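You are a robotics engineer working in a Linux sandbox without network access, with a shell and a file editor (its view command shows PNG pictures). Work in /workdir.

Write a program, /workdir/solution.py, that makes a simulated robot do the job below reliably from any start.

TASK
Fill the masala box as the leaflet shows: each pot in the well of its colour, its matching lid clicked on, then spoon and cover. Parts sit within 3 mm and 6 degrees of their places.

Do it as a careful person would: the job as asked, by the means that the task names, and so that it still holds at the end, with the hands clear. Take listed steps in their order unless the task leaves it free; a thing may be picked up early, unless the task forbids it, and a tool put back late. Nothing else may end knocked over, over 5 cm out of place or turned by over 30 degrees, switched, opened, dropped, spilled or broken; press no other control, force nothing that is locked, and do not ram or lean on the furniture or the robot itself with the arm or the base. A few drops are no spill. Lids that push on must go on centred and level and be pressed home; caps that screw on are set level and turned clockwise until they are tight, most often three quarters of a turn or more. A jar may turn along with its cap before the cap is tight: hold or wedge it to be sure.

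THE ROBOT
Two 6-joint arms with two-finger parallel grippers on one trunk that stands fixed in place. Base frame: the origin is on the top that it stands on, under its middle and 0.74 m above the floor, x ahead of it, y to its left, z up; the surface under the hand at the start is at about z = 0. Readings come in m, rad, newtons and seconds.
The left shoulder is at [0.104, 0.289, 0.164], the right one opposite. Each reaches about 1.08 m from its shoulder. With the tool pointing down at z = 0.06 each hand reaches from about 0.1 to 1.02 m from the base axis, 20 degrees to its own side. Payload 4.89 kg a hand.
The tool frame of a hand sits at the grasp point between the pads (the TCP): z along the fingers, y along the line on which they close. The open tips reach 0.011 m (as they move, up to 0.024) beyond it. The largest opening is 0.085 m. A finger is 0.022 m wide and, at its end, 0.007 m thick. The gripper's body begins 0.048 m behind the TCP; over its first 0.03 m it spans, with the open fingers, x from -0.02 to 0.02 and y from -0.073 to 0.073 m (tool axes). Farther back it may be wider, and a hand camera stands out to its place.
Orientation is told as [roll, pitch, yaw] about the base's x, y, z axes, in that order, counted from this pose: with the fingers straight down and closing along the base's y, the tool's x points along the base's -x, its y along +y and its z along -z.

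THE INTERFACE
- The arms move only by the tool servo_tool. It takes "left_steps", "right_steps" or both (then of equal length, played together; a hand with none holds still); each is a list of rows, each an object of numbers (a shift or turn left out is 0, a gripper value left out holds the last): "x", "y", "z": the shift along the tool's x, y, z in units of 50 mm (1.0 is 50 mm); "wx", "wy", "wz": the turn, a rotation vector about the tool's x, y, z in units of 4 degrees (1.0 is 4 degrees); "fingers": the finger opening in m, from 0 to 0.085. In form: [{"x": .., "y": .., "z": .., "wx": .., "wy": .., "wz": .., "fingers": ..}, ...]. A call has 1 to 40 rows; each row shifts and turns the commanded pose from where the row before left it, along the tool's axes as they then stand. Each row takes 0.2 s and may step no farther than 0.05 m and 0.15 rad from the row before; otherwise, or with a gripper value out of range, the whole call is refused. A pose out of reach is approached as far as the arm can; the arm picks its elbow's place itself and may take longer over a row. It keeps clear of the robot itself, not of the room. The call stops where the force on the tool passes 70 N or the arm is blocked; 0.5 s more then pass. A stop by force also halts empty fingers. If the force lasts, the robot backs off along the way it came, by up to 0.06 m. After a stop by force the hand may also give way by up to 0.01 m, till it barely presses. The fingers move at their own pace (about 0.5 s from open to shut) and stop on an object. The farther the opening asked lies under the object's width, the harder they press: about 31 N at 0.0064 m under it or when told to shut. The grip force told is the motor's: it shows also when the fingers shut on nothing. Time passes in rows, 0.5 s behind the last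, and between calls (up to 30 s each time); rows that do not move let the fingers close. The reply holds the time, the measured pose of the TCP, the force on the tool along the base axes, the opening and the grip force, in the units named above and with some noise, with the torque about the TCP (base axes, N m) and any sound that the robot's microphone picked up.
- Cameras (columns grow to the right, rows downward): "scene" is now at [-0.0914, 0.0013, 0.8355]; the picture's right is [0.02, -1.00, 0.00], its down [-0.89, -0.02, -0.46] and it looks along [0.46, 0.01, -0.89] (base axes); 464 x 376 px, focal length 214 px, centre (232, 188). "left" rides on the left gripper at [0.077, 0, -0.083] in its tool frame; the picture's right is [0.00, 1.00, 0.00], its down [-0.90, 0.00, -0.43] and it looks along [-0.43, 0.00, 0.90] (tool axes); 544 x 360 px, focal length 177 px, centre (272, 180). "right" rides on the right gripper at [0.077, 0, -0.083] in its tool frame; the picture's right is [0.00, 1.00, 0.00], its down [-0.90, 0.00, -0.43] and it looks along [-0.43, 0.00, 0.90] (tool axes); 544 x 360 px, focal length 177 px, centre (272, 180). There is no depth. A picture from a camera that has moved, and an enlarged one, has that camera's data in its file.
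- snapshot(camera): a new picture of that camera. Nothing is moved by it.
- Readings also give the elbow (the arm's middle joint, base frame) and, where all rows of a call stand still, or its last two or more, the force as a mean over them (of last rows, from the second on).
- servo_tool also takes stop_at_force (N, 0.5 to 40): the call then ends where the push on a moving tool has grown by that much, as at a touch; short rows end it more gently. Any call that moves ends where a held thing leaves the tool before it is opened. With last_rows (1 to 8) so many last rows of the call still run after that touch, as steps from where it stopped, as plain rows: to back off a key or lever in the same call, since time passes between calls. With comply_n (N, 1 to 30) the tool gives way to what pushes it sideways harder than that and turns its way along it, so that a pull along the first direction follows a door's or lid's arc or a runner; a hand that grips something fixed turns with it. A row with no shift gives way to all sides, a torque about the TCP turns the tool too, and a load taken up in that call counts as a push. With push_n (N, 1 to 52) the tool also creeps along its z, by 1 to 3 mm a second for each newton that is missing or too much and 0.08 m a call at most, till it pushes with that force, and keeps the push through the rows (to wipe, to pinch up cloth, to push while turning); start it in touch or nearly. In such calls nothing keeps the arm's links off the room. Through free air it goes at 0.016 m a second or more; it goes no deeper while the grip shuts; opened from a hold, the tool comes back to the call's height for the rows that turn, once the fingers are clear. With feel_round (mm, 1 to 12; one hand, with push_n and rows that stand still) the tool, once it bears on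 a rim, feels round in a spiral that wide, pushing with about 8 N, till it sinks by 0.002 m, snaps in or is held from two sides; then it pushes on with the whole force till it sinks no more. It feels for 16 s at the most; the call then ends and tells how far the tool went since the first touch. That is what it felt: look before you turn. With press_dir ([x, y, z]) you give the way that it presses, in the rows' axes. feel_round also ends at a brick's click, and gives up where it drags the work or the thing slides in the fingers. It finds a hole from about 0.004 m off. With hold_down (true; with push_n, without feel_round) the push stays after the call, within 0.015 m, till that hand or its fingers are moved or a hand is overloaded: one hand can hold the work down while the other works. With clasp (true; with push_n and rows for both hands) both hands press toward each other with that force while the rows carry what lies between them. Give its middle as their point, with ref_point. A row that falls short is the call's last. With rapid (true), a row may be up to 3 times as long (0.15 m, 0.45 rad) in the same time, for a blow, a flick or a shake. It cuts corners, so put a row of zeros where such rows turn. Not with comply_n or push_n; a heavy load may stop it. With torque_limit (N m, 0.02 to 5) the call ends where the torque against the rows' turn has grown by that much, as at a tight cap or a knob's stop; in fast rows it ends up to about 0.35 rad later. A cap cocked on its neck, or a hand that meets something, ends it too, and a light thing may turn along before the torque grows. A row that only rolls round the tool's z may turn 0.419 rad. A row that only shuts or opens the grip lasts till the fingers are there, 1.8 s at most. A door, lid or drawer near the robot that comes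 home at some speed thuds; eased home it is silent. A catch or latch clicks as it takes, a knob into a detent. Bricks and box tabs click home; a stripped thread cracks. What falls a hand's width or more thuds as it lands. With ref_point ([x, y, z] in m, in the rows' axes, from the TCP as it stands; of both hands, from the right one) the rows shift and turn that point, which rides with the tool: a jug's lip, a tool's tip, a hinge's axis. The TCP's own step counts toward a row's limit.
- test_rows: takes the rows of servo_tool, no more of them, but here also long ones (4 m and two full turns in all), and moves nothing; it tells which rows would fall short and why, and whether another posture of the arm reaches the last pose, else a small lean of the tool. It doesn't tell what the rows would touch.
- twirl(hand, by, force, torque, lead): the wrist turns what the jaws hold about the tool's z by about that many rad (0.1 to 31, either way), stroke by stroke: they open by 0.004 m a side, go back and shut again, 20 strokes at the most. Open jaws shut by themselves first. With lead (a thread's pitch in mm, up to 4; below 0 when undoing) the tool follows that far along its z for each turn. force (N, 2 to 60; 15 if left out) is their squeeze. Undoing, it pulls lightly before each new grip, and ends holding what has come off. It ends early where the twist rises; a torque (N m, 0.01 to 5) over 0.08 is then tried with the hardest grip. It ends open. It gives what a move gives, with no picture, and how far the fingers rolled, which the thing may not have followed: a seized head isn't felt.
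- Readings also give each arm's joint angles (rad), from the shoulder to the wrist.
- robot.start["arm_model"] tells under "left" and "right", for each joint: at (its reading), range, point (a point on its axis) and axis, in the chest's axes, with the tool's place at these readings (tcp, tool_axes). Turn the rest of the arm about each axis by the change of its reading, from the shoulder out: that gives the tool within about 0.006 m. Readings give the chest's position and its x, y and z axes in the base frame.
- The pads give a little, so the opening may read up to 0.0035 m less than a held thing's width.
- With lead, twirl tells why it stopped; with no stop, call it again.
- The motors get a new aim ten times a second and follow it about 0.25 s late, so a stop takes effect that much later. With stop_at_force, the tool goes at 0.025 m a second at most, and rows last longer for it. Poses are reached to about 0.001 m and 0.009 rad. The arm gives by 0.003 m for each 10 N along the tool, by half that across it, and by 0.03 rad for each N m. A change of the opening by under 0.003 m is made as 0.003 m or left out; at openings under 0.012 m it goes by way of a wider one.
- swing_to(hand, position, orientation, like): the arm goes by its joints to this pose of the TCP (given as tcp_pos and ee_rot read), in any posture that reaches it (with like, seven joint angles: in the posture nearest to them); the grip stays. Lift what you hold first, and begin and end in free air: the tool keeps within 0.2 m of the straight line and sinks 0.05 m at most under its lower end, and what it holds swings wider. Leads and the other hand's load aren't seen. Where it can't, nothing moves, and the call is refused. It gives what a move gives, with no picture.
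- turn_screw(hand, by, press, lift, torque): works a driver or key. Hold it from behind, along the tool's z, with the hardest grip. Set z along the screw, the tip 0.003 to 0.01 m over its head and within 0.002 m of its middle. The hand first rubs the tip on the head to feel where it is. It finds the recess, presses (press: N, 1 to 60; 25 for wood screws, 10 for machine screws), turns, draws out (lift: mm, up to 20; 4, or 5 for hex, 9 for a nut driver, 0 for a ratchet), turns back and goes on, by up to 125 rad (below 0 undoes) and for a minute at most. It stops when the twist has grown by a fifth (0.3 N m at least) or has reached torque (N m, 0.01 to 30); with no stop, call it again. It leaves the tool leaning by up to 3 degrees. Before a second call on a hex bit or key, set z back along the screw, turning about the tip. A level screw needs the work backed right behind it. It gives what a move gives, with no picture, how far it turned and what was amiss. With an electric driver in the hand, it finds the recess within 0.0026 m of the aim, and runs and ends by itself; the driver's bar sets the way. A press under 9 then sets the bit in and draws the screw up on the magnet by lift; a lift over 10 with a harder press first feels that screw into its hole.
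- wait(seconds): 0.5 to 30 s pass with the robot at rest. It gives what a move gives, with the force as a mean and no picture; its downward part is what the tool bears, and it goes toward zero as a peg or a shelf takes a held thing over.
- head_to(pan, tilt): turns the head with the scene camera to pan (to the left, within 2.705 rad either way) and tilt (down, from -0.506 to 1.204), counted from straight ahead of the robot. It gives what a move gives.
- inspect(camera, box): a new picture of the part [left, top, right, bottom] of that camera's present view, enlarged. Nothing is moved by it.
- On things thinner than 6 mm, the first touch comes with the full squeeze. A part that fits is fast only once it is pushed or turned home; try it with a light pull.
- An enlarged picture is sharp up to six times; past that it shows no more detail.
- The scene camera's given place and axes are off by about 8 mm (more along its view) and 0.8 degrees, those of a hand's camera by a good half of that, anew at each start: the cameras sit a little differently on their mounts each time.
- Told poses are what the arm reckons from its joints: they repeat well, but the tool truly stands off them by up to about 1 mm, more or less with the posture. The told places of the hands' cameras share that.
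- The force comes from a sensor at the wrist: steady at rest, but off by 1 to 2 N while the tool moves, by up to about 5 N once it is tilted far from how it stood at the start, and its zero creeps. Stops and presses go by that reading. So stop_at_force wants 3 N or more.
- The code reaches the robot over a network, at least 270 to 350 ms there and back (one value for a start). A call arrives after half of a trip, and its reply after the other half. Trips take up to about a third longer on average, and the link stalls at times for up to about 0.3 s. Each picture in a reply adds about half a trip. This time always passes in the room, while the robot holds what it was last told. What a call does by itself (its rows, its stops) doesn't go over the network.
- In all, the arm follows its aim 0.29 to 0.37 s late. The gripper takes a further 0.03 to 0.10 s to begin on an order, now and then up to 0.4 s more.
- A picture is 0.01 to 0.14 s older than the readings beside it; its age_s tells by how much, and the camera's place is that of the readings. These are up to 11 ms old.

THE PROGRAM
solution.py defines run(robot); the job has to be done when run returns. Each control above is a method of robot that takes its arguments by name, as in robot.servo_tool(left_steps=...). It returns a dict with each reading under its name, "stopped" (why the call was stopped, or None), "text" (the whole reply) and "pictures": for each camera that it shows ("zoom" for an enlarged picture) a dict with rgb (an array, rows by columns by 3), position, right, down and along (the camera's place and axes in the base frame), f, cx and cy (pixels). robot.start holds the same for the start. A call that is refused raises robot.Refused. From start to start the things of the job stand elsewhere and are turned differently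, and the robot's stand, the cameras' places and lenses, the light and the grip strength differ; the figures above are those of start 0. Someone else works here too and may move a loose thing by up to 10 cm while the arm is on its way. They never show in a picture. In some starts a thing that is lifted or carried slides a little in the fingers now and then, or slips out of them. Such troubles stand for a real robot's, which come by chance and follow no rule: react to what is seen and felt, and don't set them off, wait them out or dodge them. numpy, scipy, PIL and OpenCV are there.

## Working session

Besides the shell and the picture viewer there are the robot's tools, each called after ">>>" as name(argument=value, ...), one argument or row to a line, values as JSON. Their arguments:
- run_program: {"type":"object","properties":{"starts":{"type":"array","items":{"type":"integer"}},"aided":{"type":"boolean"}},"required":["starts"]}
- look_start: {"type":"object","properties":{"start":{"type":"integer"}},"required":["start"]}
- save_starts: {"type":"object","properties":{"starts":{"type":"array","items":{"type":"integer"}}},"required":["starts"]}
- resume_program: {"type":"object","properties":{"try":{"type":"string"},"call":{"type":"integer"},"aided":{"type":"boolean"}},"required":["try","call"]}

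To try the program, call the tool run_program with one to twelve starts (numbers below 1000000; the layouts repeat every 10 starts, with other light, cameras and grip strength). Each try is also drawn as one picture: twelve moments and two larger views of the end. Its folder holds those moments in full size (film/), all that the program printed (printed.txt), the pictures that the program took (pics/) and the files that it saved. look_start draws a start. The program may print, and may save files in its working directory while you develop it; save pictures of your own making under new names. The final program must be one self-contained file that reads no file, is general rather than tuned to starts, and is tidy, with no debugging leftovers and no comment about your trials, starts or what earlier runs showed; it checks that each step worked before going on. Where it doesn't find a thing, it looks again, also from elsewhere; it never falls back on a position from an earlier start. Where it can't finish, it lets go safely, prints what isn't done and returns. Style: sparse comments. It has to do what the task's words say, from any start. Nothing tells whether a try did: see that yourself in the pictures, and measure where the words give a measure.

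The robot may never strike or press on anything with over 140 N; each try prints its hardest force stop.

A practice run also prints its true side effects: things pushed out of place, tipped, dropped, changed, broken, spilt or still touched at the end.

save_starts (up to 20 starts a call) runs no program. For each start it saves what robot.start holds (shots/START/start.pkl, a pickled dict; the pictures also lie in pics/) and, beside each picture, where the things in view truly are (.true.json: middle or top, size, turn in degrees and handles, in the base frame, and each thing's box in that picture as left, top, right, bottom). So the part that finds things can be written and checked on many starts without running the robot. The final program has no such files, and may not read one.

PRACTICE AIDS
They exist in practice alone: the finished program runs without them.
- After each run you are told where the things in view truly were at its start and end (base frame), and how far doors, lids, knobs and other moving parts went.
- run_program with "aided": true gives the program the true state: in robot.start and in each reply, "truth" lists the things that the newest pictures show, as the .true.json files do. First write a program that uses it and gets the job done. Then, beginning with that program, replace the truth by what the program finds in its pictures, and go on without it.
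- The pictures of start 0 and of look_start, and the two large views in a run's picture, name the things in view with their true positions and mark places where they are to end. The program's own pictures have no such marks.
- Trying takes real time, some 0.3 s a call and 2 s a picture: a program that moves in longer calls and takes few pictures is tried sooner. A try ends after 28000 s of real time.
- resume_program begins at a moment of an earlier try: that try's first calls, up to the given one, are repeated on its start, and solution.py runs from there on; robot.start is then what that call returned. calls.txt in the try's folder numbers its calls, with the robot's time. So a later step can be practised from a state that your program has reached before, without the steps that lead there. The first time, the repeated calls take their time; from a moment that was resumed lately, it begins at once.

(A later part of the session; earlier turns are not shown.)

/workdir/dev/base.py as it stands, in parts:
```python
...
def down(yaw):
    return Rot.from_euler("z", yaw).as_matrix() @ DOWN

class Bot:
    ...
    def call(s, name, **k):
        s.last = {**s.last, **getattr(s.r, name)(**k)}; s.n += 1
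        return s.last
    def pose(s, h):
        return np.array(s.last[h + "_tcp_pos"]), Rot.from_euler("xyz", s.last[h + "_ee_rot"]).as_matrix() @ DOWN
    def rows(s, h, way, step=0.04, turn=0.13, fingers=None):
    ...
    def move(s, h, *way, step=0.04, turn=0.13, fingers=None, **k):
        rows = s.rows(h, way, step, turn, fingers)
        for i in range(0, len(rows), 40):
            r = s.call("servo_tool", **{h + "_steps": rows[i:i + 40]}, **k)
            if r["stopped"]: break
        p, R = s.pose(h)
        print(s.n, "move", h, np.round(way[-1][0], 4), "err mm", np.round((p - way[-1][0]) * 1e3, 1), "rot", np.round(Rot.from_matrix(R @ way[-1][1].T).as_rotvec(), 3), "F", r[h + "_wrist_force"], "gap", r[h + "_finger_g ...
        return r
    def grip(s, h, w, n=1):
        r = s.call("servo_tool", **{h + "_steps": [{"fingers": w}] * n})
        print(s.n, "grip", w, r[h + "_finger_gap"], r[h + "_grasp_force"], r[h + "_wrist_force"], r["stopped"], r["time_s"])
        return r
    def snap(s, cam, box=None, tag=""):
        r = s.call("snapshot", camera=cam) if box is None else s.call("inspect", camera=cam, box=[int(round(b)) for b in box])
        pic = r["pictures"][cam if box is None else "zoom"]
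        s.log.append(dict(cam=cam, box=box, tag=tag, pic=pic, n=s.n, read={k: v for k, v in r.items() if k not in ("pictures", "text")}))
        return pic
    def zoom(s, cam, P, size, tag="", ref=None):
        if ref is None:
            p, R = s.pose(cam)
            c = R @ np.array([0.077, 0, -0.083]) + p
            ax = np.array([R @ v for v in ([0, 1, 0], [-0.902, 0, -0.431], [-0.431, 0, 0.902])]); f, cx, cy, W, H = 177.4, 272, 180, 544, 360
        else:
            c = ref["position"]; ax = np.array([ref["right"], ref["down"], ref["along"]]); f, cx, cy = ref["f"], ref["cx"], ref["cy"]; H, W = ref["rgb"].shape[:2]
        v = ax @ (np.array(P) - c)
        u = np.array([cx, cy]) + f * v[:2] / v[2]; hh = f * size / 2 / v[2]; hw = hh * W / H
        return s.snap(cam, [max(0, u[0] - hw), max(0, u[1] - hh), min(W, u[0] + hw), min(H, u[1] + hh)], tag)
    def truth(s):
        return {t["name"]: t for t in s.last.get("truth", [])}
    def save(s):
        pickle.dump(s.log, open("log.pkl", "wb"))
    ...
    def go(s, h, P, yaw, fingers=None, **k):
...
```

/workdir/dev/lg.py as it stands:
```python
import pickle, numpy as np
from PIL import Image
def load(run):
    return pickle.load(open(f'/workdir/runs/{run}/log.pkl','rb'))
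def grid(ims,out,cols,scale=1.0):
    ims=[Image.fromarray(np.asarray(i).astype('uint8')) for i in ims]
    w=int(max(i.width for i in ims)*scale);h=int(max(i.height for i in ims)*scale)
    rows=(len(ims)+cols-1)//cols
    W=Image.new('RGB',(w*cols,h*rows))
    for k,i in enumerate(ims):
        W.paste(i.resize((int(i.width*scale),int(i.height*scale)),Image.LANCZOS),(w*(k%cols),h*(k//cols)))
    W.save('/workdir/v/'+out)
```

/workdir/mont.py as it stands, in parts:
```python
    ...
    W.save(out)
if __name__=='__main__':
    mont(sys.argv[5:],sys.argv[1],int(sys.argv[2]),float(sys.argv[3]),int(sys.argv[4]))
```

View /workdir/v/a.png

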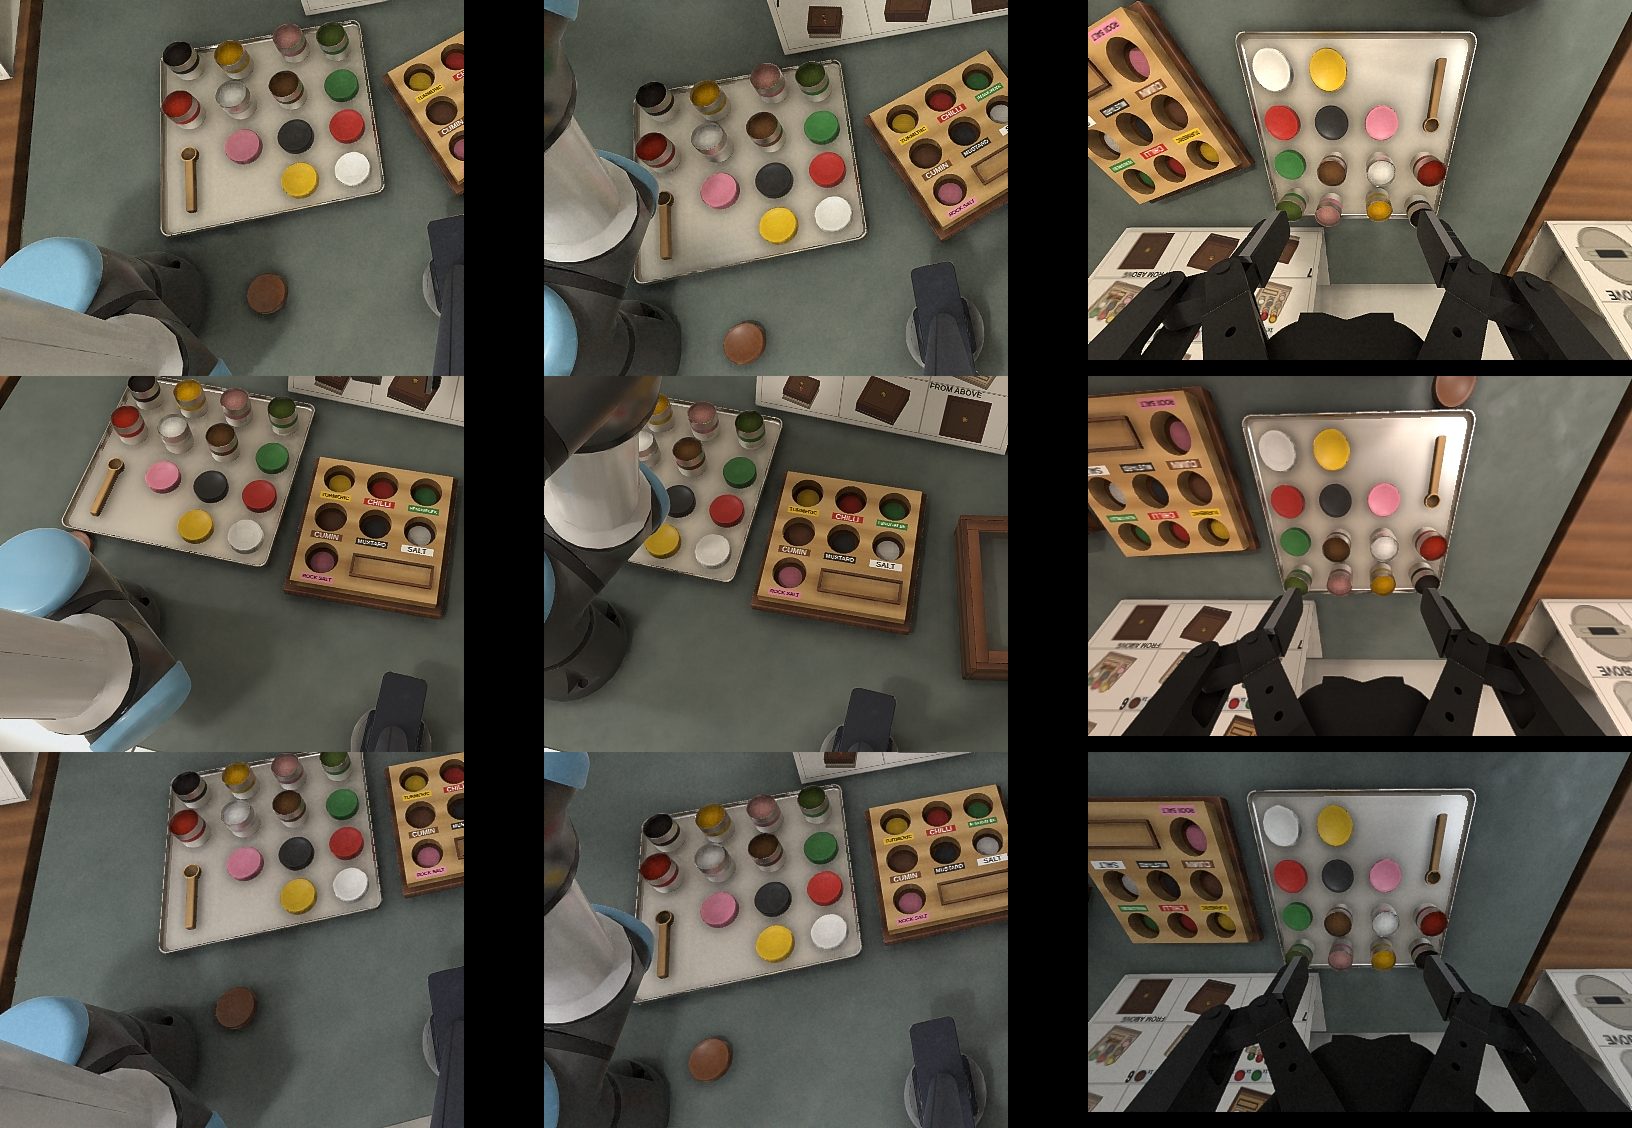

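```bash
cd /workdir; cat >> dev/base.py <<'EOF'
    def test(s, h, way):
        p, R = s.pose(h); rows = []
        for q, Q in way:
            t = R.T @ (np.array(q) - p) / 0.05; a = np.degrees(Rot.from_matrix(R.T @ Q).as_rotvec()) / 4
            rows.append({k: float(v) for k, v in dict(x=t[0], y=t[1], z=t[2], wx=a[0], wy=a[1], wz=a[2]).items()})
            p, R = np.array(q), Q
        return s.r.test_rows(**{h + "_steps": rows})

def lean(yaw, tilt):
    return down(yaw) @ Rot.from_euler("y", tilt).as_matrix()
EOF
cat > dev/e3.py <<'EOF'

def run(robot):
    b = Bot(robot)
    T = b.truth()
    def ahead(P, yaw, d, z): return [P[0] + d * np.cos(yaw), P[1] + d * np.sin(yaw), z]
    B = np.array(T["masala box base"]["centre"]); B[2] = 0.04
    C = np.array(T["masala box cover"]["centre"]); C[2] = 0.06
    b.go("right", [0.42, -0.3, 0.5], 0)
    for yaw, z in [(-3.0, 0.12), (-1.5, 0.10), (0, 0.11), (0, 0.2)]:
        b.go("left", ahead(B, yaw, 0.0, z), yaw)
        b.snap("left", tag="box")
        b.zoom("left", B, 0.25, tag="boxz")
        b.zoom("left", B + [-0.03, 0.07, 0], 0.12, tag="slot")
    b.go("left", [0.34, 0.36, 0.2], 0)
    b.go("left", [0.34, 0.36, 0.09], 0)
    b.snap("left", tag="tray")
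    b.zoom("left", [0.388, 0.329, 0.03], 0.07, tag="pot")
    b.zoom("left", [0.284, 0.337, 0.01], 0.07, tag="lid")
    b.zoom("left", [0.282, 0.407, 0.01], 0.11, tag="spoon")
    b.go("left", [0.34, 0.36, 0.09], -1.57)
    b.zoom("left", [0.388, 0.329, 0.03], 0.07, tag="pot")
    b.zoom("left", [0.284, 0.337, 0.01], 0.07, tag="lid")
    b.zoom("left", [0.282, 0.407, 0.01], 0.11, tag="spoon")
    b.go("left", [0.34, 0.33, 0.09], 1.57)
    b.zoom("left", [0.282, 0.407, 0.01], 0.11, tag="spoon")
    b.go("left", [0.38, 0.33, 0.2], 0)
    for w in (0.085, 0.053, 0.03, 0.0):
        b.grip("left", w)
        b.snap("left", [182, 190, 362, 310], tag="fing%.3f" % w)
    b.grip("left", 0.07)
    first = True
    for r in (0.25, 0.22, 0.2, 0.18, 0.16, 0.135):
        for tilt in (0, 10, 20, 30, 40, 50):
            az = -0.3
            P = np.array([0.06 + r * np.cos(az), 0.42 + r * np.sin(az), 0.022])
            R = lean(az, np.radians(tilt))
            if R[2, 0] < 0: R = lean(az, -np.radians(tilt))
            t = b.test("left", [(P - 0.1 * R[:, 2] * [0, 0, 1], R), (P, R)])
            if first: print(t); first = False
            print(r, tilt, np.round(R[:, 2], 2), t["text"][:400])
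    b.go("left", [0.4, 0.5, 0.35], 0)
    for yaw, z, d in [(0, 0.25, 0.02), (1.57, 0.2, 0.02), (3.0, 0.14, 0), (3.0, 0.14, -0.08)]:
        b.go("right", ahead(C, yaw, d, z), yaw)
        b.snap("right", tag="cover")
        b.zoom("right", C + [0, 0, 0.01], 0.06, tag="knob")
    b.log.append(T)
    b.save()
EOF
cat dev/base.py dev/e3.py > solution.py
```

```text
(no output)
```

>>> run_program(
  starts=[0],
  aided=true,
)

```text
start 0: the program ran to its end; ended at 88 s after 88 calls; force stops 0; side effects: none; picture: runs/007_start0/film.png
truly, at the start (base frame, m): masala box base middle [0.331, -0.008, 0.022], turned -178.0 degrees; turmeric pot middle [0.459, 0.329, 0.027], turned -90.0 degrees; chilli pot middle [0.388, 0.407, 0.027], turned -90.0 degrees; fenugreek pot middle [0.459, 0.173, 0.027], turned -90.0 degrees; cumin pot middle [0.388, 0.251, 0.027], turned -90.0 degrees; mustard pot middle [0.459, 0.407, 0.027], turned -90.0 degrees; salt pot middle [0.388, 0.329, 0.027], turned -90.0 degrees; rock salt pot middle [0.459, 0.251, 0.027], turned -90.0 degrees; wooden spice spoon middle [0.282, 0.407, 0.011], turned 0.0 degrees; masala box cover middle [0.354, -0.297, 0.042], turned -90.0 degrees; yellow spice lid middle [0.247, 0.251, 0.01], turned 90.0 degrees; red spice lid middle [0.318, 0.173, 0.01], turned 90.0 degrees; green spice lid middle [0.388, 0.173, 0.01], turned 90.0 degrees; black spice lid middle [0.318, 0.251, 0.01], turned 90.0 degrees; white spice lid middle [0.249, 0.163, 0.01], turned -84.0 degrees; pink spice lid middle [0.284, 0.337, 0.01], turned -117.0 degrees
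truly, at the end (base frame, m): masala box base middle [0.331, -0.008, 0.022], turned -178.0 degrees; turmeric pot middle [0.459, 0.329, 0.027], turned -90.0 degrees; chilli pot middle [0.388, 0.407, 0.027], turned -90.0 degrees; fenugreek pot middle [0.459, 0.173, 0.027], turned -90.0 degrees; cumin pot middle [0.388, 0.251, 0.027], turned -90.0 degrees; mustard pot middle [0.459, 0.407, 0.027], turned -90.0 degrees; salt pot middle [0.388, 0.329, 0.027], turned -90.0 degrees; rock salt pot middle [0.459, 0.251, 0.027], turned -90.0 degrees; wooden spice spoon middle [0.282, 0.407, 0.011], turned 0.0 degrees; masala box cover middle [0.354, -0.297, 0.042], turned -90.0 degrees; yellow spice lid middle [0.247, 0.251, 0.01], turned 90.0 degrees; red spice lid middle [0.318, 0.173, 0.01], turned 90.0 degrees; green spice lid middle [0.388, 0.173, 0.01], turned 90.0 degrees; brown spice lid middle [0.141, 0.294, 0.006], turned 97.0 degrees; black spice lid middle [0.318, 0.251, 0.01], turned 90.0 degrees; white spice lid middle [0.249, 0.163, 0.01], turned -84.0 degrees
each
0.18 40 [-0.61  0.19 -0.77] every row is in reach
0.18 50 [-0.73  0.23 -0.64] every row is in reach
0.16 0 [ 0.  0. -1.] left hand would fall short: row 1, 2 (row 1: the arm would meet the robot's body; short by 0.034 m and 0.052 rad; no clear posture reaches the last pose from here; it does with the tool turned by [-0.244, 0.471, 0.0] rad about the base axes)
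0.16 10 [-0.17  0.05 -0.98] left hand would fall short: row 1, 2 (row 1: the arm would meet the robot's body; short by 0.015 m and 0.035 rad; no clear posture reaches the last pose from here; it does with the tool turned by [-0.122, 0.227, 0.035] rad about the base axes)
0.16 20 [-0.33  0.1  -0.94] every row is in reach
0.16 30 [-0.48  0.15 -0.87] every row is in reach
0.16 40 [-0.61  0.19 -0.77] every row is in reach
0.16 50 [-0.73  0.23 -0.64] every row is in reach
0.135 0 [ 0.  0. -1.] left hand would fall short: row 1, 2 (row 1: the arm would meet the robot's body; short by 0.057 m and 0.07 rad; no clear posture reaches the last pose from here; it does with the tool turned by [0.157, 0.506, 0.0] rad about the base axes)
0.135 10 [-0.17  0.05 -0.98] left hand would fall short: row 1, 2 (row 1: the arm would meet the robot's body; short by 0.043 m and 0.07 rad; no clear posture reaches the last pose from here; it does with the tool turned by [0.07, 0.244, 0.0] rad about the base axes)
0.135 20 [-0.33  0.1  -0.94] left hand would fall short: row 1, 2 (row 1: the arm would meet the robot's body; short by 0.024 m and 0.052 rad; no clear posture reaches the last pose from here; it does with the tool turned by [-0.105, 0.227, 0.07] rad about the base axes)
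0.135 30 [-0.48  0.15 -0.87] every row is in reach
0.135 40 [-0.61  0.19 -0.77] every row is in reach
0.135 50 [-0.73  0.23 -0.64] every row is in reach
40 move left [0.4  0.5  0.35] err mm [ 1.  -0.2  0. ] rot [-0.004  0.006 -0.002] F [0.0, 0.0, -0.4] gap 0.0708 0.0 stopped None t 72.4
41 move right [ 0.374 -0.297  0.25 ] err mm [-0.2 -0.7 -0.1] rot [0.    0.001 0.   ] F [0.0, 0.2, -0.1] gap 0.0852 0.2 stopped None t 74.9
44 move right [ 0.354 -0.277  0.2  ] err mm [-0.1  0.9  0.4] rot [ 0.002 -0.004 -0.001] F [0.0, -0.3, 0.2] gap 0.0852 0.1 stopped None t 79.6
47 move right [ 0.354 -0.297  0.14 ] err mm [ 0.1 -0.1  0.3] rot [-0.001  0.007 -0.001] F [0.0, 0.4, -0.2] gap 0.0852 0.0 stopped None t 84.1
50 move right [ 0.4332 -0.3083  0.14  ] err mm [-0.2  0.2  0.9] rot [ 0.     0.002 -0.002] F [-0.1, -0.3, -0.2] gap 0.0852 0.1 stopped None t 86.9
```

```bash
cd /workdir; R=$(ls -d runs/* | tail -1); echo $R; grep -vE '^[0-9]+ (move)' $R/printed.txt | cut -c1-420
```

```text
runs/007_start0
31 grip 0.085 0.0852 0.0 [-0.4, 0.3, -0.4] None 47.6
33 grip 0.053 0.0532 0.1 [-0.5, 0.3, -0.1] None 49.9
35 grip 0.03 0.0304 0.0 [0.1, 0.3, 0.2] None 51.8
37 grip 0.0 0.0 22.5 [-0.2, 0.3, -0.3] None 53.9
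39 grip 0.07 0.0708 0.1 [-0.1, 0.7, -0.3] None 56.0
{'stopped': None, 'text': "left hand would fall short: row 2 (row 2: the arm would meet the robot's body; short by 0.004 m and 0.0 rad; no clear posture reaches the last pose from here; it does with the tool turned by [-0.244, 0.07, 0.0] rad about the base axes)", 'left hand would fall short': "row 2 (row 2: the arm would meet the robot's body; short by 0.004 m and 0.0 rad; no clear posture reaches the last pose from
0.25 0 [ 0.  0. -1.] left hand would fall short: row 2 (row 2: the arm would meet the robot's body; short by 0.004 m and 0.0 rad; no clear posture reaches the last pose from here; it does with the tool turned by [-0.244, 0.07, 0.0] rad about the base axes)
0.25 10 [-0.17  0.05 -0.98] every row is in reach
0.25 20 [-0.33  0.1  -0.94] every row is in reach
0.25 30 [-0.48  0.15 -0.87] every row is in reach
0.25 40 [-0.61  0.19 -0.77] every row is in reach
0.25 50 [-0.73  0.23 -0.64] every row is in reach
0.22 0 [ 0.  0. -1.] left hand would fall short: row 2 (row 2: the arm would meet the robot's body; short by 0.035 m and 0.0 rad; no clear posture reaches the last pose from here; it does with the tool turned by [-0.122, 0.227, 0.0] rad about the base axes)
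0.22 10 [-0.17  0.05 -0.98] every row is in reach
0.22 20 [-0.33  0.1  -0.94] every row is in reach
0.22 30 [-0.48  0.15 -0.87] every row is in reach
0.22 40 [-0.61  0.19 -0.77] every row is in reach
0.22 50 [-0.73  0.23 -0.64] every row is in reach
0.2 0 [ 0.  0. -1.] left hand would fall short: row 2 (row 2: the arm would meet the robot's body; short by 0.048 m and 0.0 rad; another posture of the arm reaches the last pose)
0.2 10 [-0.17  0.05 -0.98] every row is in reach
0.2 20 [-0.33  0.1  -0.94] every row is in reach
0.2 30 [-0.48  0.15 -0.87] every row is in reach
0.2 40 [-0.61  0.19 -0.77] every row is in reach
0.2 50 [-0.73  0.23 -0.64] every row is in reach
0.18 0 [ 0.  0. -1.] left hand would fall short: row 1, 2 (row 1: the arm would meet the robot's body; short by 0.014 m and 0.017 rad; no clear posture reaches the last pose from here; it does with the tool turned by [0.07, 0.244, 0.0] rad about the base axes)
0.18 10 [-0.17  0.05 -0.98] left hand would fall short: row 2 (row 2: the arm would meet the robot's body; short by 0.022 m and 0.0 rad; no clear posture reaches the last pose from here; it does with the tool turned by [-0.122, 0.227, 0.035] rad about the base axes)
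0.18 20 [-0.33  0.1  -0.94] every row is in reach
0.18 30 [-0.48  0.15 -0.87] every row is in reach
0.18 40 [-0.61  0.19 -0.77] every row is in reach
0.18 50 [-0.73  0.23 -0.64] every row is in reach
0.16 0 [ 0.  0. -1.] left hand would fall short: row 1, 2 (row 1: the arm would meet the robot's body; short by 0.034 m and 0.052 rad; no clear posture reaches the last pose from here; it does with the tool turned by [-0.244, 0.471, 0.0] rad about the base axes)
0.16 10 [-0.17  0.05 -0.98] left hand would fall short: row 1, 2 (row 1: the arm would meet the robot's body; short by 0.015 m and 0.035 rad; no clear posture reaches the last pose from here; it does with the tool turned by [-0.122, 0.227, 0.035] rad about the base axes)
0.16 20 [-0.33  0.1  -0.94] every row is in reach
0.16 30 [-0.48  0.15 -0.87] every row is in reach
0.16 40 [-0.61  0.19 -0.77] every row is in reach
0.16 50 [-0.73  0.23 -0.64] every row is in reach
0.135 0 [ 0.  0. -1.] left hand would fall short: row 1, 2 (row 1: the arm would meet the robot's body; short by 0.057 m and 0.07 rad; no clear posture reaches the last pose from here; it does with the tool turned by [0.157, 0.506, 0.0] rad about the base axes)
0.135 10 [-0.17  0.05 -0.98] left hand would fall short: row 1, 2 (row 1: the arm would meet the robot's body; short by 0.043 m and 0.07 rad; no clear posture reaches the last pose from here; it does with the tool turned by [0.07, 0.244, 0.0] rad about the base axes)
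0.135 20 [-0.33  0.1  -0.94] left hand would fall short: row 1, 2 (row 1: the arm would meet the robot's body; short by 0.024 m and 0.052 rad; no clear posture reaches the last pose from here; it does with the tool turned by [-0.105, 0.227, 0.07] rad about the base axes)
0.135 30 [-0.48  0.15 -0.87] every row is in reach
0.135 40 [-0.61  0.19 -0.77] every row is in reach
0.135 50 [-0.73  0.23 -0.64] every row is in reach
```

```bash
cd /workdir/dev; python3 -c "
from lg import *
L=load('007_start0')[:-1]
g=lambda t:[e['pic']['rgb'] for e in L if e['tag'].startswith(t)]
grid(g('pot')+g('lid')[:1]+g('spoon')+g('slot')[1:2]+g('knob')[1:2]+g('knob')[3:4]+g('cover')[1:2]+g('fing')[1:2]+g('fing')[3:4],'a.png',3,1.0)
"
```

```text
(no output)
```

View /workdir/v/a.png

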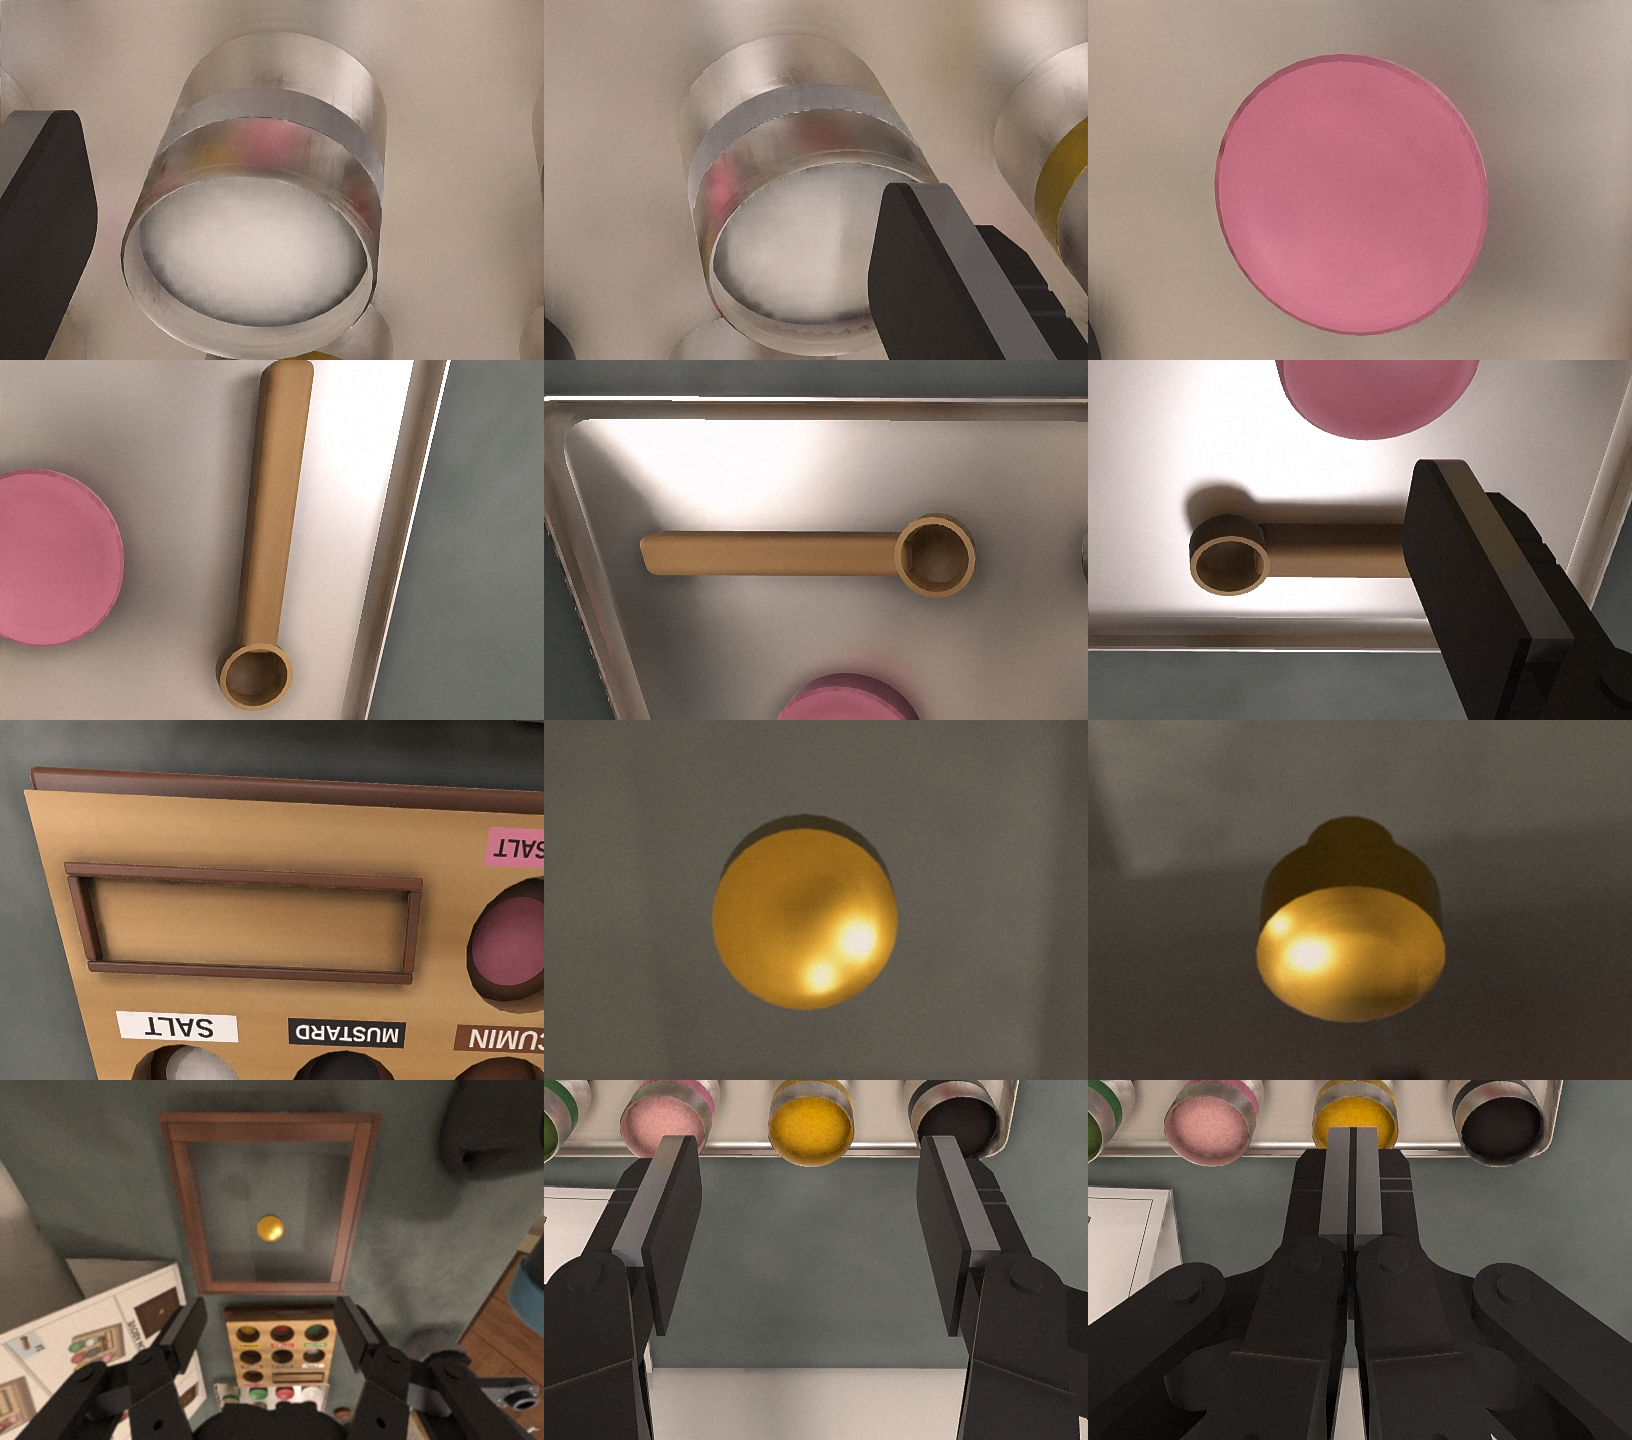

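```bash
cd /workdir/dev; cat > met.py <<'EOF'
import numpy as np, cv2
from scipy.spatial.transform import Rotation as Rot
from scipy.optimize import least_squares
from scipy.ndimage import map_coordinates, gaussian_filter
class View:
    def __init__(s,pic,m=np.zeros(6)):
        s.pic=pic; s.rgb=np.asarray(pic['rgb']); s.A0=np.array([pic['right'],pic['down'],pic['along']]); s.c0=np.array(pic['position'])
        s.f=pic['f']; s.pp=np.array([pic['cx'],pic['cy']]); s.set(m)
    def set(s,m):
        s.A=Rot.from_rotvec(m[:3]).as_matrix()@s.A0; s.c=s.c0+s.A0.T@m[3:6]; return s
    def px(s,P):
        v=(np.asarray(P)-s.c)@s.A.T
        return s.pp-0.5+s.f*v[...,:2]/v[...,2:]
    def hit(s,u,z):
        u=(np.asarray(u,float)+0.5-s.pp)/s.f
        d=np.concatenate([u,np.ones(u.shape[:-1]+(1,))],-1)@s.A
        return s.c+d*((z-s.c[2])/d[...,2:])
    def rect(s,pose,z,xr,yr,res):
        xs=np.arange(xr[0],xr[1],res); ys=np.arange(yr[1],yr[0],-res)
        X,Y=np.meshgrid(xs,ys); u=s.px(place(np.stack([X,Y,X*0+z],-1),pose)).astype('f4')
        return cv2.remap(s.rgb,u[...,0],u[...,1],cv2.INTER_LINEAR)
def place(P,pose):
    c,s=np.cos(pose[2]),np.sin(pose[2])
    return P@np.array([[c,s,0],[-s,c,0],[0,0,1]])+[pose[0],pose[1],0]
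def circle(c,r,z,n=40):
    a=np.arange(n)*2*np.pi/n; N=np.stack([np.cos(a),np.sin(a),0*a],-1)
    return np.array([c[0],c[1],z])+r*N,N
def seg(a,b,z,n):
    a,b=np.array(a),np.array(b); t=(np.arange(n)+0.5)[:,None]/n; d=(b-a)/np.linalg.norm(b-a)
    return np.c_[a+t*(b-a),np.full(n,z)],np.tile([d[1],-d[0],0],(n,1))
def edges(v,P,N,reach,img=None,sign=0,thr=3):
    T=np.cross([0,0,1],N); u=v.px(P); t=v.px(P+1e-4*T)-u; t/=np.linalg.norm(t,axis=1)[:,None]
    n=np.stack([t[:,1],-t[:,0]],-1); d=((v.px(P+1e-4*N)-u)*n).sum(1); n*=np.sign(d)[:,None]
    w=max(2.0,reach*np.median(np.abs(d))/1e-4); o=np.arange(-w-1,w+1.01,0.5)
    S=u[:,None]+o[None,:,None]*n[:,None]
    img=gaussian_filter(v.rgb.astype('f4'),(0.7,0.7,0)) if img is None else img
    pr=sum(cv2.remap(img,*(S+k*t[:,None]).astype('f4').transpose(2,0,1).copy(),cv2.INTER_LINEAR) for k in(-1,0,1))/3
    g=pr[:,2:]-pr[:,:-2]
    g=np.linalg.norm(g,axis=-1) if sign==0 else sign*g[...,0]
    k=g[:,1:-1].argmax(1)+1; i=np.arange(len(k)); a,b,c=g[i,k-1],g[i,k],g[i,k+1]
    off=o[k+1]+0.25*(a-c)/np.minimum(a-2*b+c,-1e-6)
    H,W=v.rgb.shape[:2]
    ok=(b>thr)&(b>=a)&(b>=c)&(u>w+2).all(1)&(u<[W-w-3,H-w-3]).all(1)
    return u+off[:,None]*n,n,ok
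EOF
python3 -c "
from lg import *; from met import *
L=load('007_start0'); T=L[-1]; L=L[:-1]
B=T['masala box base']; pose=[*B['centre'][:2],np.radians(B['yaw'])]
ims=[]
for e in [e for e in L if e['tag']=='boxz'][1:4:2]:
    im=View(e['pic']).rect(pose,0.04,(-.125,.125),(-.125,.125),0.0004).copy()
    for k in range(-12,13,2):
        p=int((k*0.01+0.125)/0.0004); cv2.line(im,(p,0),(p,624),(0,255,255) if k else (255,0,0),1); cv2.line(im,(0,p),(624,p),(0,255,255) if k else (255,0,0),1)
    ims.append(im)
grid(ims,'a.png',2)
"
```

```text
(no output)
```

View /workdir/v/a.png

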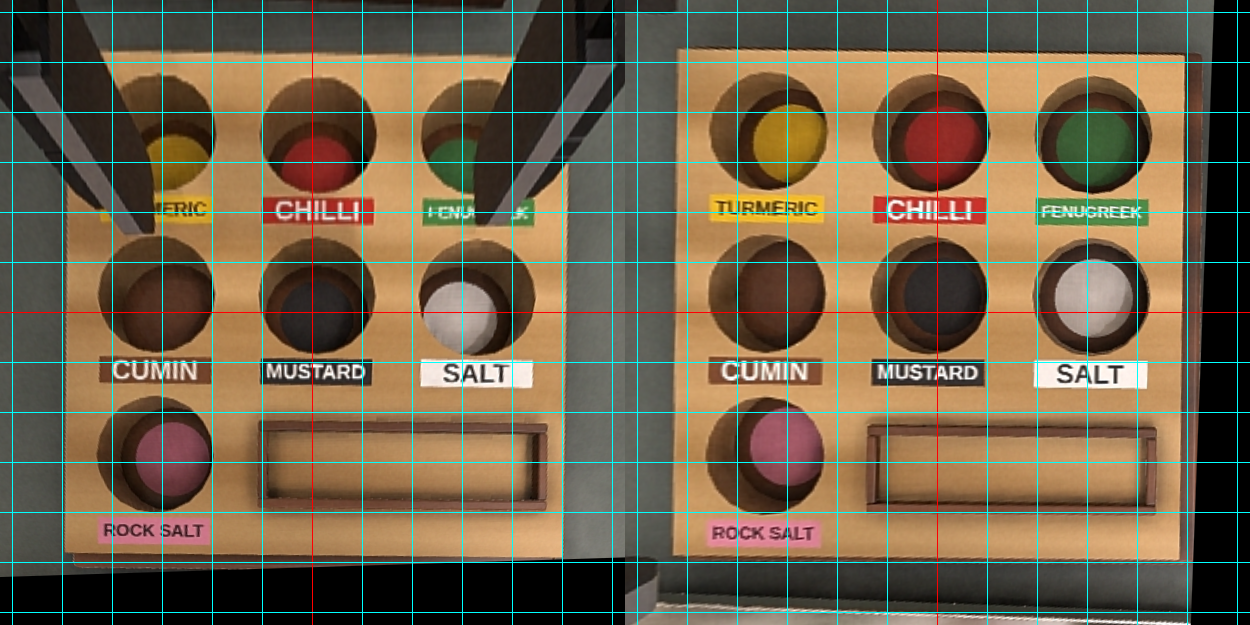

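```bash
cd /workdir/dev; cat > m1.py <<'EOF'
from lg import *; from met import *
GR=[(-1,1),(0,1),(1,1),(-1,0),(0,0),(1,0),(-1,-1)]
def model(g):
    px,py,oy,r,h,z=g
    parts=[circle((i*px,j*py+oy),r,z,30) for i,j in GR]
    parts=[(P,-N) for P,N in parts]
    C=[(-h,-h),(h,-h),(h,h),(-h,h)]
    parts+=[seg(C[k],C[(k+1)%4],z,20) for k in range(4)]
    return np.vstack([p for p,n in parts]),np.vstack([n for p,n in parts])
def wood(v):
    a=gaussian_filter(v.rgb.astype('f4'),(0.6,0.6,0))
    return np.ascontiguousarray(np.repeat((a[...,0]*0.6+a[...,1]*0.9-0.5*a[...,2])[...,None],3,-1))
def fit(pics,pose,g,free):
    V=[View(p) for p in pics]; I=[wood(v) for v in V]
    x=np.r_[np.zeros(6),pose,g]; x0=x.copy()
    idx=list(range(9))+[9+k for k in free]
    for reach in (0.007,0.004,0.002,0.001,0.001):
        P,N=model(x[9:]); Pw=place(P,x[6:9]); Nw=place(N,[0,0,x[8]])
        E=[edges(v.set(x[:6]),Pw,Nw,reach,im,-1,6) for v,im in zip(V,I)]
        def res(y):
            z=x.copy(); z[idx]=y; Pw=place(model(z[9:])[0],z[6:9])
            return np.concatenate([((v.set(z[:6]).px(Pw)-q)*n).sum(1)[ok] for v,(q,n,ok) in zip(V,E)])
        s=least_squares(res,x[idx],loss='cauchy',f_scale=max(0.3,reach*300),x_scale=1e-3); x[idx]=s.x
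    return x,np.median(np.abs(s.fun)),len(s.fun)
if __name__=='__main__':
  np.set_printoptions(precision=2,suppress=True,linewidth=200)
  for run,cam in [('007_start0','left')]+[(f'006_start{s}',c) for s in range(10) for c in ('left','right')]:
    L=load(run); T=L[-1]; B=T['masala box base']; pose=[*B['centre'][:2],np.radians(B['yaw'])]
    pics=[e['pic'] for e in L[:-1] if e['tag'] in('box','boxz') and e['cam']==cam]
    x,e,n=fit(pics,pose,[0.066,0.066,0.006,0.0238,0.104,0.037],[0,1,2,3,4])
    A=View(pics[0]).A0
    print(run,cam[0],'rot',np.degrees(x[:3]),'t(world)',A.T@x[3:6]*1e3,'pose',(x[6:8]-pose[:2])*1e3,'%.2f'%np.degrees(x[8]-pose[2]),'g',x[9:14]*1e3,'%.2f'%e,n)
EOF
python3 m1.py
```

```text
007_start0 l rot [-0.22 -5.12 10.66] t(world) [ 0.07 15.13  1.67] pose [ 0.19 -1.34] 11.20 g [ 65.97  66.08   3.86  23.82 103.03] 0.12 2169
006_start0 l rot [-0.08 -1.78  3.75] t(world) [3.56 3.26 1.38] pose [ 0.28 -1.41] 3.55 g [ 65.96  65.99   3.86  23.75 102.92] 0.09 1722
006_start0 r rot [ 0.5  -2.3   3.58] t(world) [ 4.25 -2.31 -2.46] pose [ 0.14 -0.78] 3.63 g [ 66.09  66.07   3.97  23.25 103.4 ] 0.12 868
006_start1 l rot [ 0.13 -2.01  4.06] t(world) [-4.58  7.43 -5.95] pose [-0.41 -1.01] 3.96 g [ 65.94  65.89   3.95  23.59 102.83] 0.11 1724
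006_start1 r rot [ 0.06  1.29 -0.73] t(world) [-1.11 -4.24 10.9 ] pose [-0.52 -1.56] -1.25 g [ 65.8   65.91   3.93  23.43 102.79] 0.09 867
006_start2 l rot [ 0.18 -0.51  1.32] t(world) [-1.02 -3.33 -1.03] pose [0.58 1.18] 1.90 g [ 66.    66.01   3.91  23.8  102.89] 0.08 1718
006_start2 r rot [ 0.3  -1.23  2.65] t(world) [ 3.4  -2.62  6.23] pose [1.03 1.71] 3.71 g [ 65.86  65.89   3.8   23.33 102.96] 0.09 868
006_start3 l rot [ 0.32 -1.38  3.18] t(world) [4.45 5.62 7.29] pose [0.37 1.33] 2.97 g [ 66.14  66.16   3.96  23.77 103.17] 0.09 1722
006_start3 r rot [ 0.11  0.44 -0.41] t(world) [-5.13 -7.5  12.53] pose [0.03 0.86] -0.95 g [ 66.37  66.4    3.95  23.25 103.95] 0.11 867
006_start4 l rot [-0.14 -0.95  1.09] t(world) [-5.04  3.55 -0.66] pose [-0.84  0.36] 1.01 g [ 66.13  66.13   3.95  23.79 103.1 ] 0.10 1723
006_start4 r rot [ 0.12 -1.89  3.44] t(world) [  4.79   1.26 -11.02] pose [ 0.19 -0.05] 3.57 g [ 66.3   66.34   3.87  23.64 103.47] 0.08 870
006_start5 l rot [ 0.11 -5.26 11.54] t(world) [-6.49  7.08 -9.05] pose [0.55 0.6 ] 12.44 g [ 66.05  66.02   3.87  23.7  102.98] 0.10 1725
006_start5 r rot [ 0.35  0.81 -0.64] t(world) [-1.49 -2.35  2.74] pose [-0.13  0.46] -0.93 g [ 65.78  65.77   3.94  23.55 102.65] 0.08 870
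006_start6 l rot [-0.12 -8.63 18.91] t(world) [-3.39 21.92  2.24] pose [-0.28 -1.03] 20.22 g [ 66.06  66.07   3.99  23.78 103.03] 0.09 1726
006_start6 r rot [  0.01   8.81 -18.57] t(world) [-16.26   1.65 -11.96] pose [ 0.25 -0.65] -20.76 g [ 65.45  65.5    4.01  23.45 102.16] 0.08 870
006_start7 l rot [  0.02 -11.89  24.82] t(world) [-11.19  29.19  12.14] pose [0.97 0.47] 27.90 g [ 65.67  65.66   3.9   23.61 102.41] 0.09 1714
006_start7 r rot [-0.16 -0.47  0.39] t(world) [ 3.52 -3.13 -4.91] pose [1.01 0.85] 0.83 g [ 65.53  65.56   3.82  23.22 102.4 ] 0.09 869
006_start8 l rot [ 0.42 -1.8   3.99] t(world) [-2.65  4.09 -2.63] pose [0.83 0.36] 4.39 g [ 66.06  66.04   3.93  23.79 102.96] 0.09 1725
006_start8 r rot [-0.12 -0.16  0.65] t(world) [ 2.48 -7.13 -0.87] pose [ 0.82 -0.09] 0.89 g [ 65.99  66.02   3.98  23.47 103.1 ] 0.08 870
006_start9 l rot [  0.12 -11.79  24.31] t(world) [-9.99 25.52  2.48] pose [-1.02  0.41] 27.15 g [ 66.1   66.18   3.81  23.65 103.13] 0.12 1716
006_start9 r rot [ 0.6   1.05 -2.86] t(world) [-2.47 -1.12 15.12] pose [-1.09 -0.23] -2.40 g [ 66.3   66.34   3.94  23.36 103.66] 0.10 864
```

```bash
cd /workdir; cat >> dev/base.py <<'EOF'

import builtins
_log = open("dev.txt", "w")
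def print(*a):
    builtins.print(*a, file=_log, flush=True)
EOF
cat > dev/e4.py <<'EOF'

def run(robot):
    b = Bot(robot)
    T = b.truth()
    B = np.array(T["masala box base"]["centre"])
    b.go("right", [0.42, -0.3, 0.5], 0)
    def touch(x, y, z0, w, name):
        b.go("left", [x, y, 0.12], 0, fingers=w)
        b.go("left", [x, y, z0], 0, fingers=w)
        r = b.call("servo_tool", left_steps=[{"z": 0.04}] * 15, stop_at_force=4)
        print(name, w, r["left_tcp_pos"], r["left_wrist_force"], r["stopped"], r["time_s"])
        r = b.call("wait", seconds=0.5)
        print("   ", r["left_tcp_pos"], r["left_mean force"])
        b.go("left", [x, y, 0.12], 0)
    b.go("left", [0.3, 0.1, 0.2], 0)
    for w in (0.0, 0.014, 0.03, 0.046, 0.053, 0.063, 0.085):
        touch(0.14, 0.1, 0.035, w, "table")
    touch(B[0] + 0.033, B[1] - 0.037, 0.075, 0.0, "block")
    touch(B[0], B[1] - 0.004, 0.055, 0.0, "well")
    touch(0.388, 0.173, 0.05, 0.0, "lid")
    touch(0.35, 0.21, 0.04, 0.0, "tray")
    rng = np.random.default_rng(0)
    for k in range(4):
        P = np.array([0.33, 0.05, 0.15]) + rng.uniform(-0.05, 0.05, 3); R = down(rng.uniform(-1, 0.5))
        b.move("left", (P, R))
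        for j in range(2):
            r = b.call("servo_tool", left_steps=[{}])
            print("   still", np.round((np.array(r["left_tcp_pos"]) - P) * 1e3, 1), np.round(Rot.from_matrix(b.pose("left")[1] @ R.T).as_rotvec(), 3))
        b.move("left", (P, R))
        b.move("left", (P, R))
        rows = b.rows("left", [(P - [0, 0, 0.03], R)], step=0.01) + [{}] * 3
        r = b.call("servo_tool", left_steps=rows)
        print("   down", np.round((np.array(r["left_tcp_pos"]) - P) * 1e3, 1), np.round(Rot.from_matrix(b.pose("left")[1] @ R.T).as_rotvec(), 3))
EOF
cat dev/base.py dev/e4.py > solution.py
```

```text
(no output)
```

>>> run_program(
  starts=[0],
  aided=true,
)

```text
start 0: the program ran to its end; ended at 144 s after 81 calls; force stops 0; side effects: none; picture: runs/008_start0/film.png
truly, at the start (base frame, m): masala box base middle [0.331, -0.008, 0.022], turned -178.0 degrees; turmeric pot middle [0.459, 0.329, 0.027], turned -90.0 degrees; chilli pot middle [0.388, 0.407, 0.027], turned -90.0 degrees; fenugreek pot middle [0.459, 0.173, 0.027], turned -90.0 degrees; cumin pot middle [0.388, 0.251, 0.027], turned -90.0 degrees; mustard pot middle [0.459, 0.407, 0.027], turned -90.0 degrees; salt pot middle [0.388, 0.329, 0.027], turned -90.0 degrees; rock salt pot middle [0.459, 0.251, 0.027], turned -90.0 degrees; wooden spice spoon middle [0.282, 0.407, 0.011], turned 0.0 degrees; masala box cover middle [0.354, -0.297, 0.042], turned -90.0 degrees; yellow spice lid middle [0.247, 0.251, 0.01], turned 90.0 degrees; red spice lid middle [0.318, 0.173, 0.01], turned 90.0 degrees; green spice lid middle [0.388, 0.173, 0.01], turned 90.0 degrees; black spice lid middle [0.318, 0.251, 0.01], turned 90.0 degrees; white spice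 lid middle [0.249, 0.163, 0.01], turned -84.0 degrees; pink spice lid middle [0.284, 0.337, 0.01], turned -117.0 degrees
truly, at the end (base frame, m): masala box base middle [0.259, -0.036, 0.022], turned -177.0 degrees; turmeric pot middle [0.459, 0.329, 0.027], turned -90.0 degrees; chilli pot middle [0.388, 0.407, 0.027], turned -90.0 degrees; fenugreek pot middle [0.459, 0.173, 0.027], turned -90.0 degrees; cumin pot middle [0.388, 0.251, 0.027], turned -90.0 degrees; mustard pot middle [0.459, 0.407, 0.027], turned -90.0 degrees; salt pot middle [0.388, 0.329, 0.027], turned -90.0 degrees; rock salt pot middle [0.459, 0.251, 0.027], turned -90.0 degrees; wooden spice spoon middle [0.282, 0.407, 0.011], turned 0.0 degrees; masala box cover middle [0.354, -0.297, 0.042], turned -90.0 degrees; yellow spice lid middle [0.247, 0.251, 0.01], turned 90.0 degrees; red spice lid middle [0.318, 0.173, 0.01], turned 90.0 degrees; green spice lid middle [0.388, 0.173, 0.01], turned 90.0 degrees; brown spice lid middle [0.141, 0.294, 0.006], turned 97.0 degrees; black spice lid middle [0.318, 0.251, 0.01], turned 90.0 degrees; white spice lid middle [0.249, 0.163, 0.01], turned -84.0 degrees
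```

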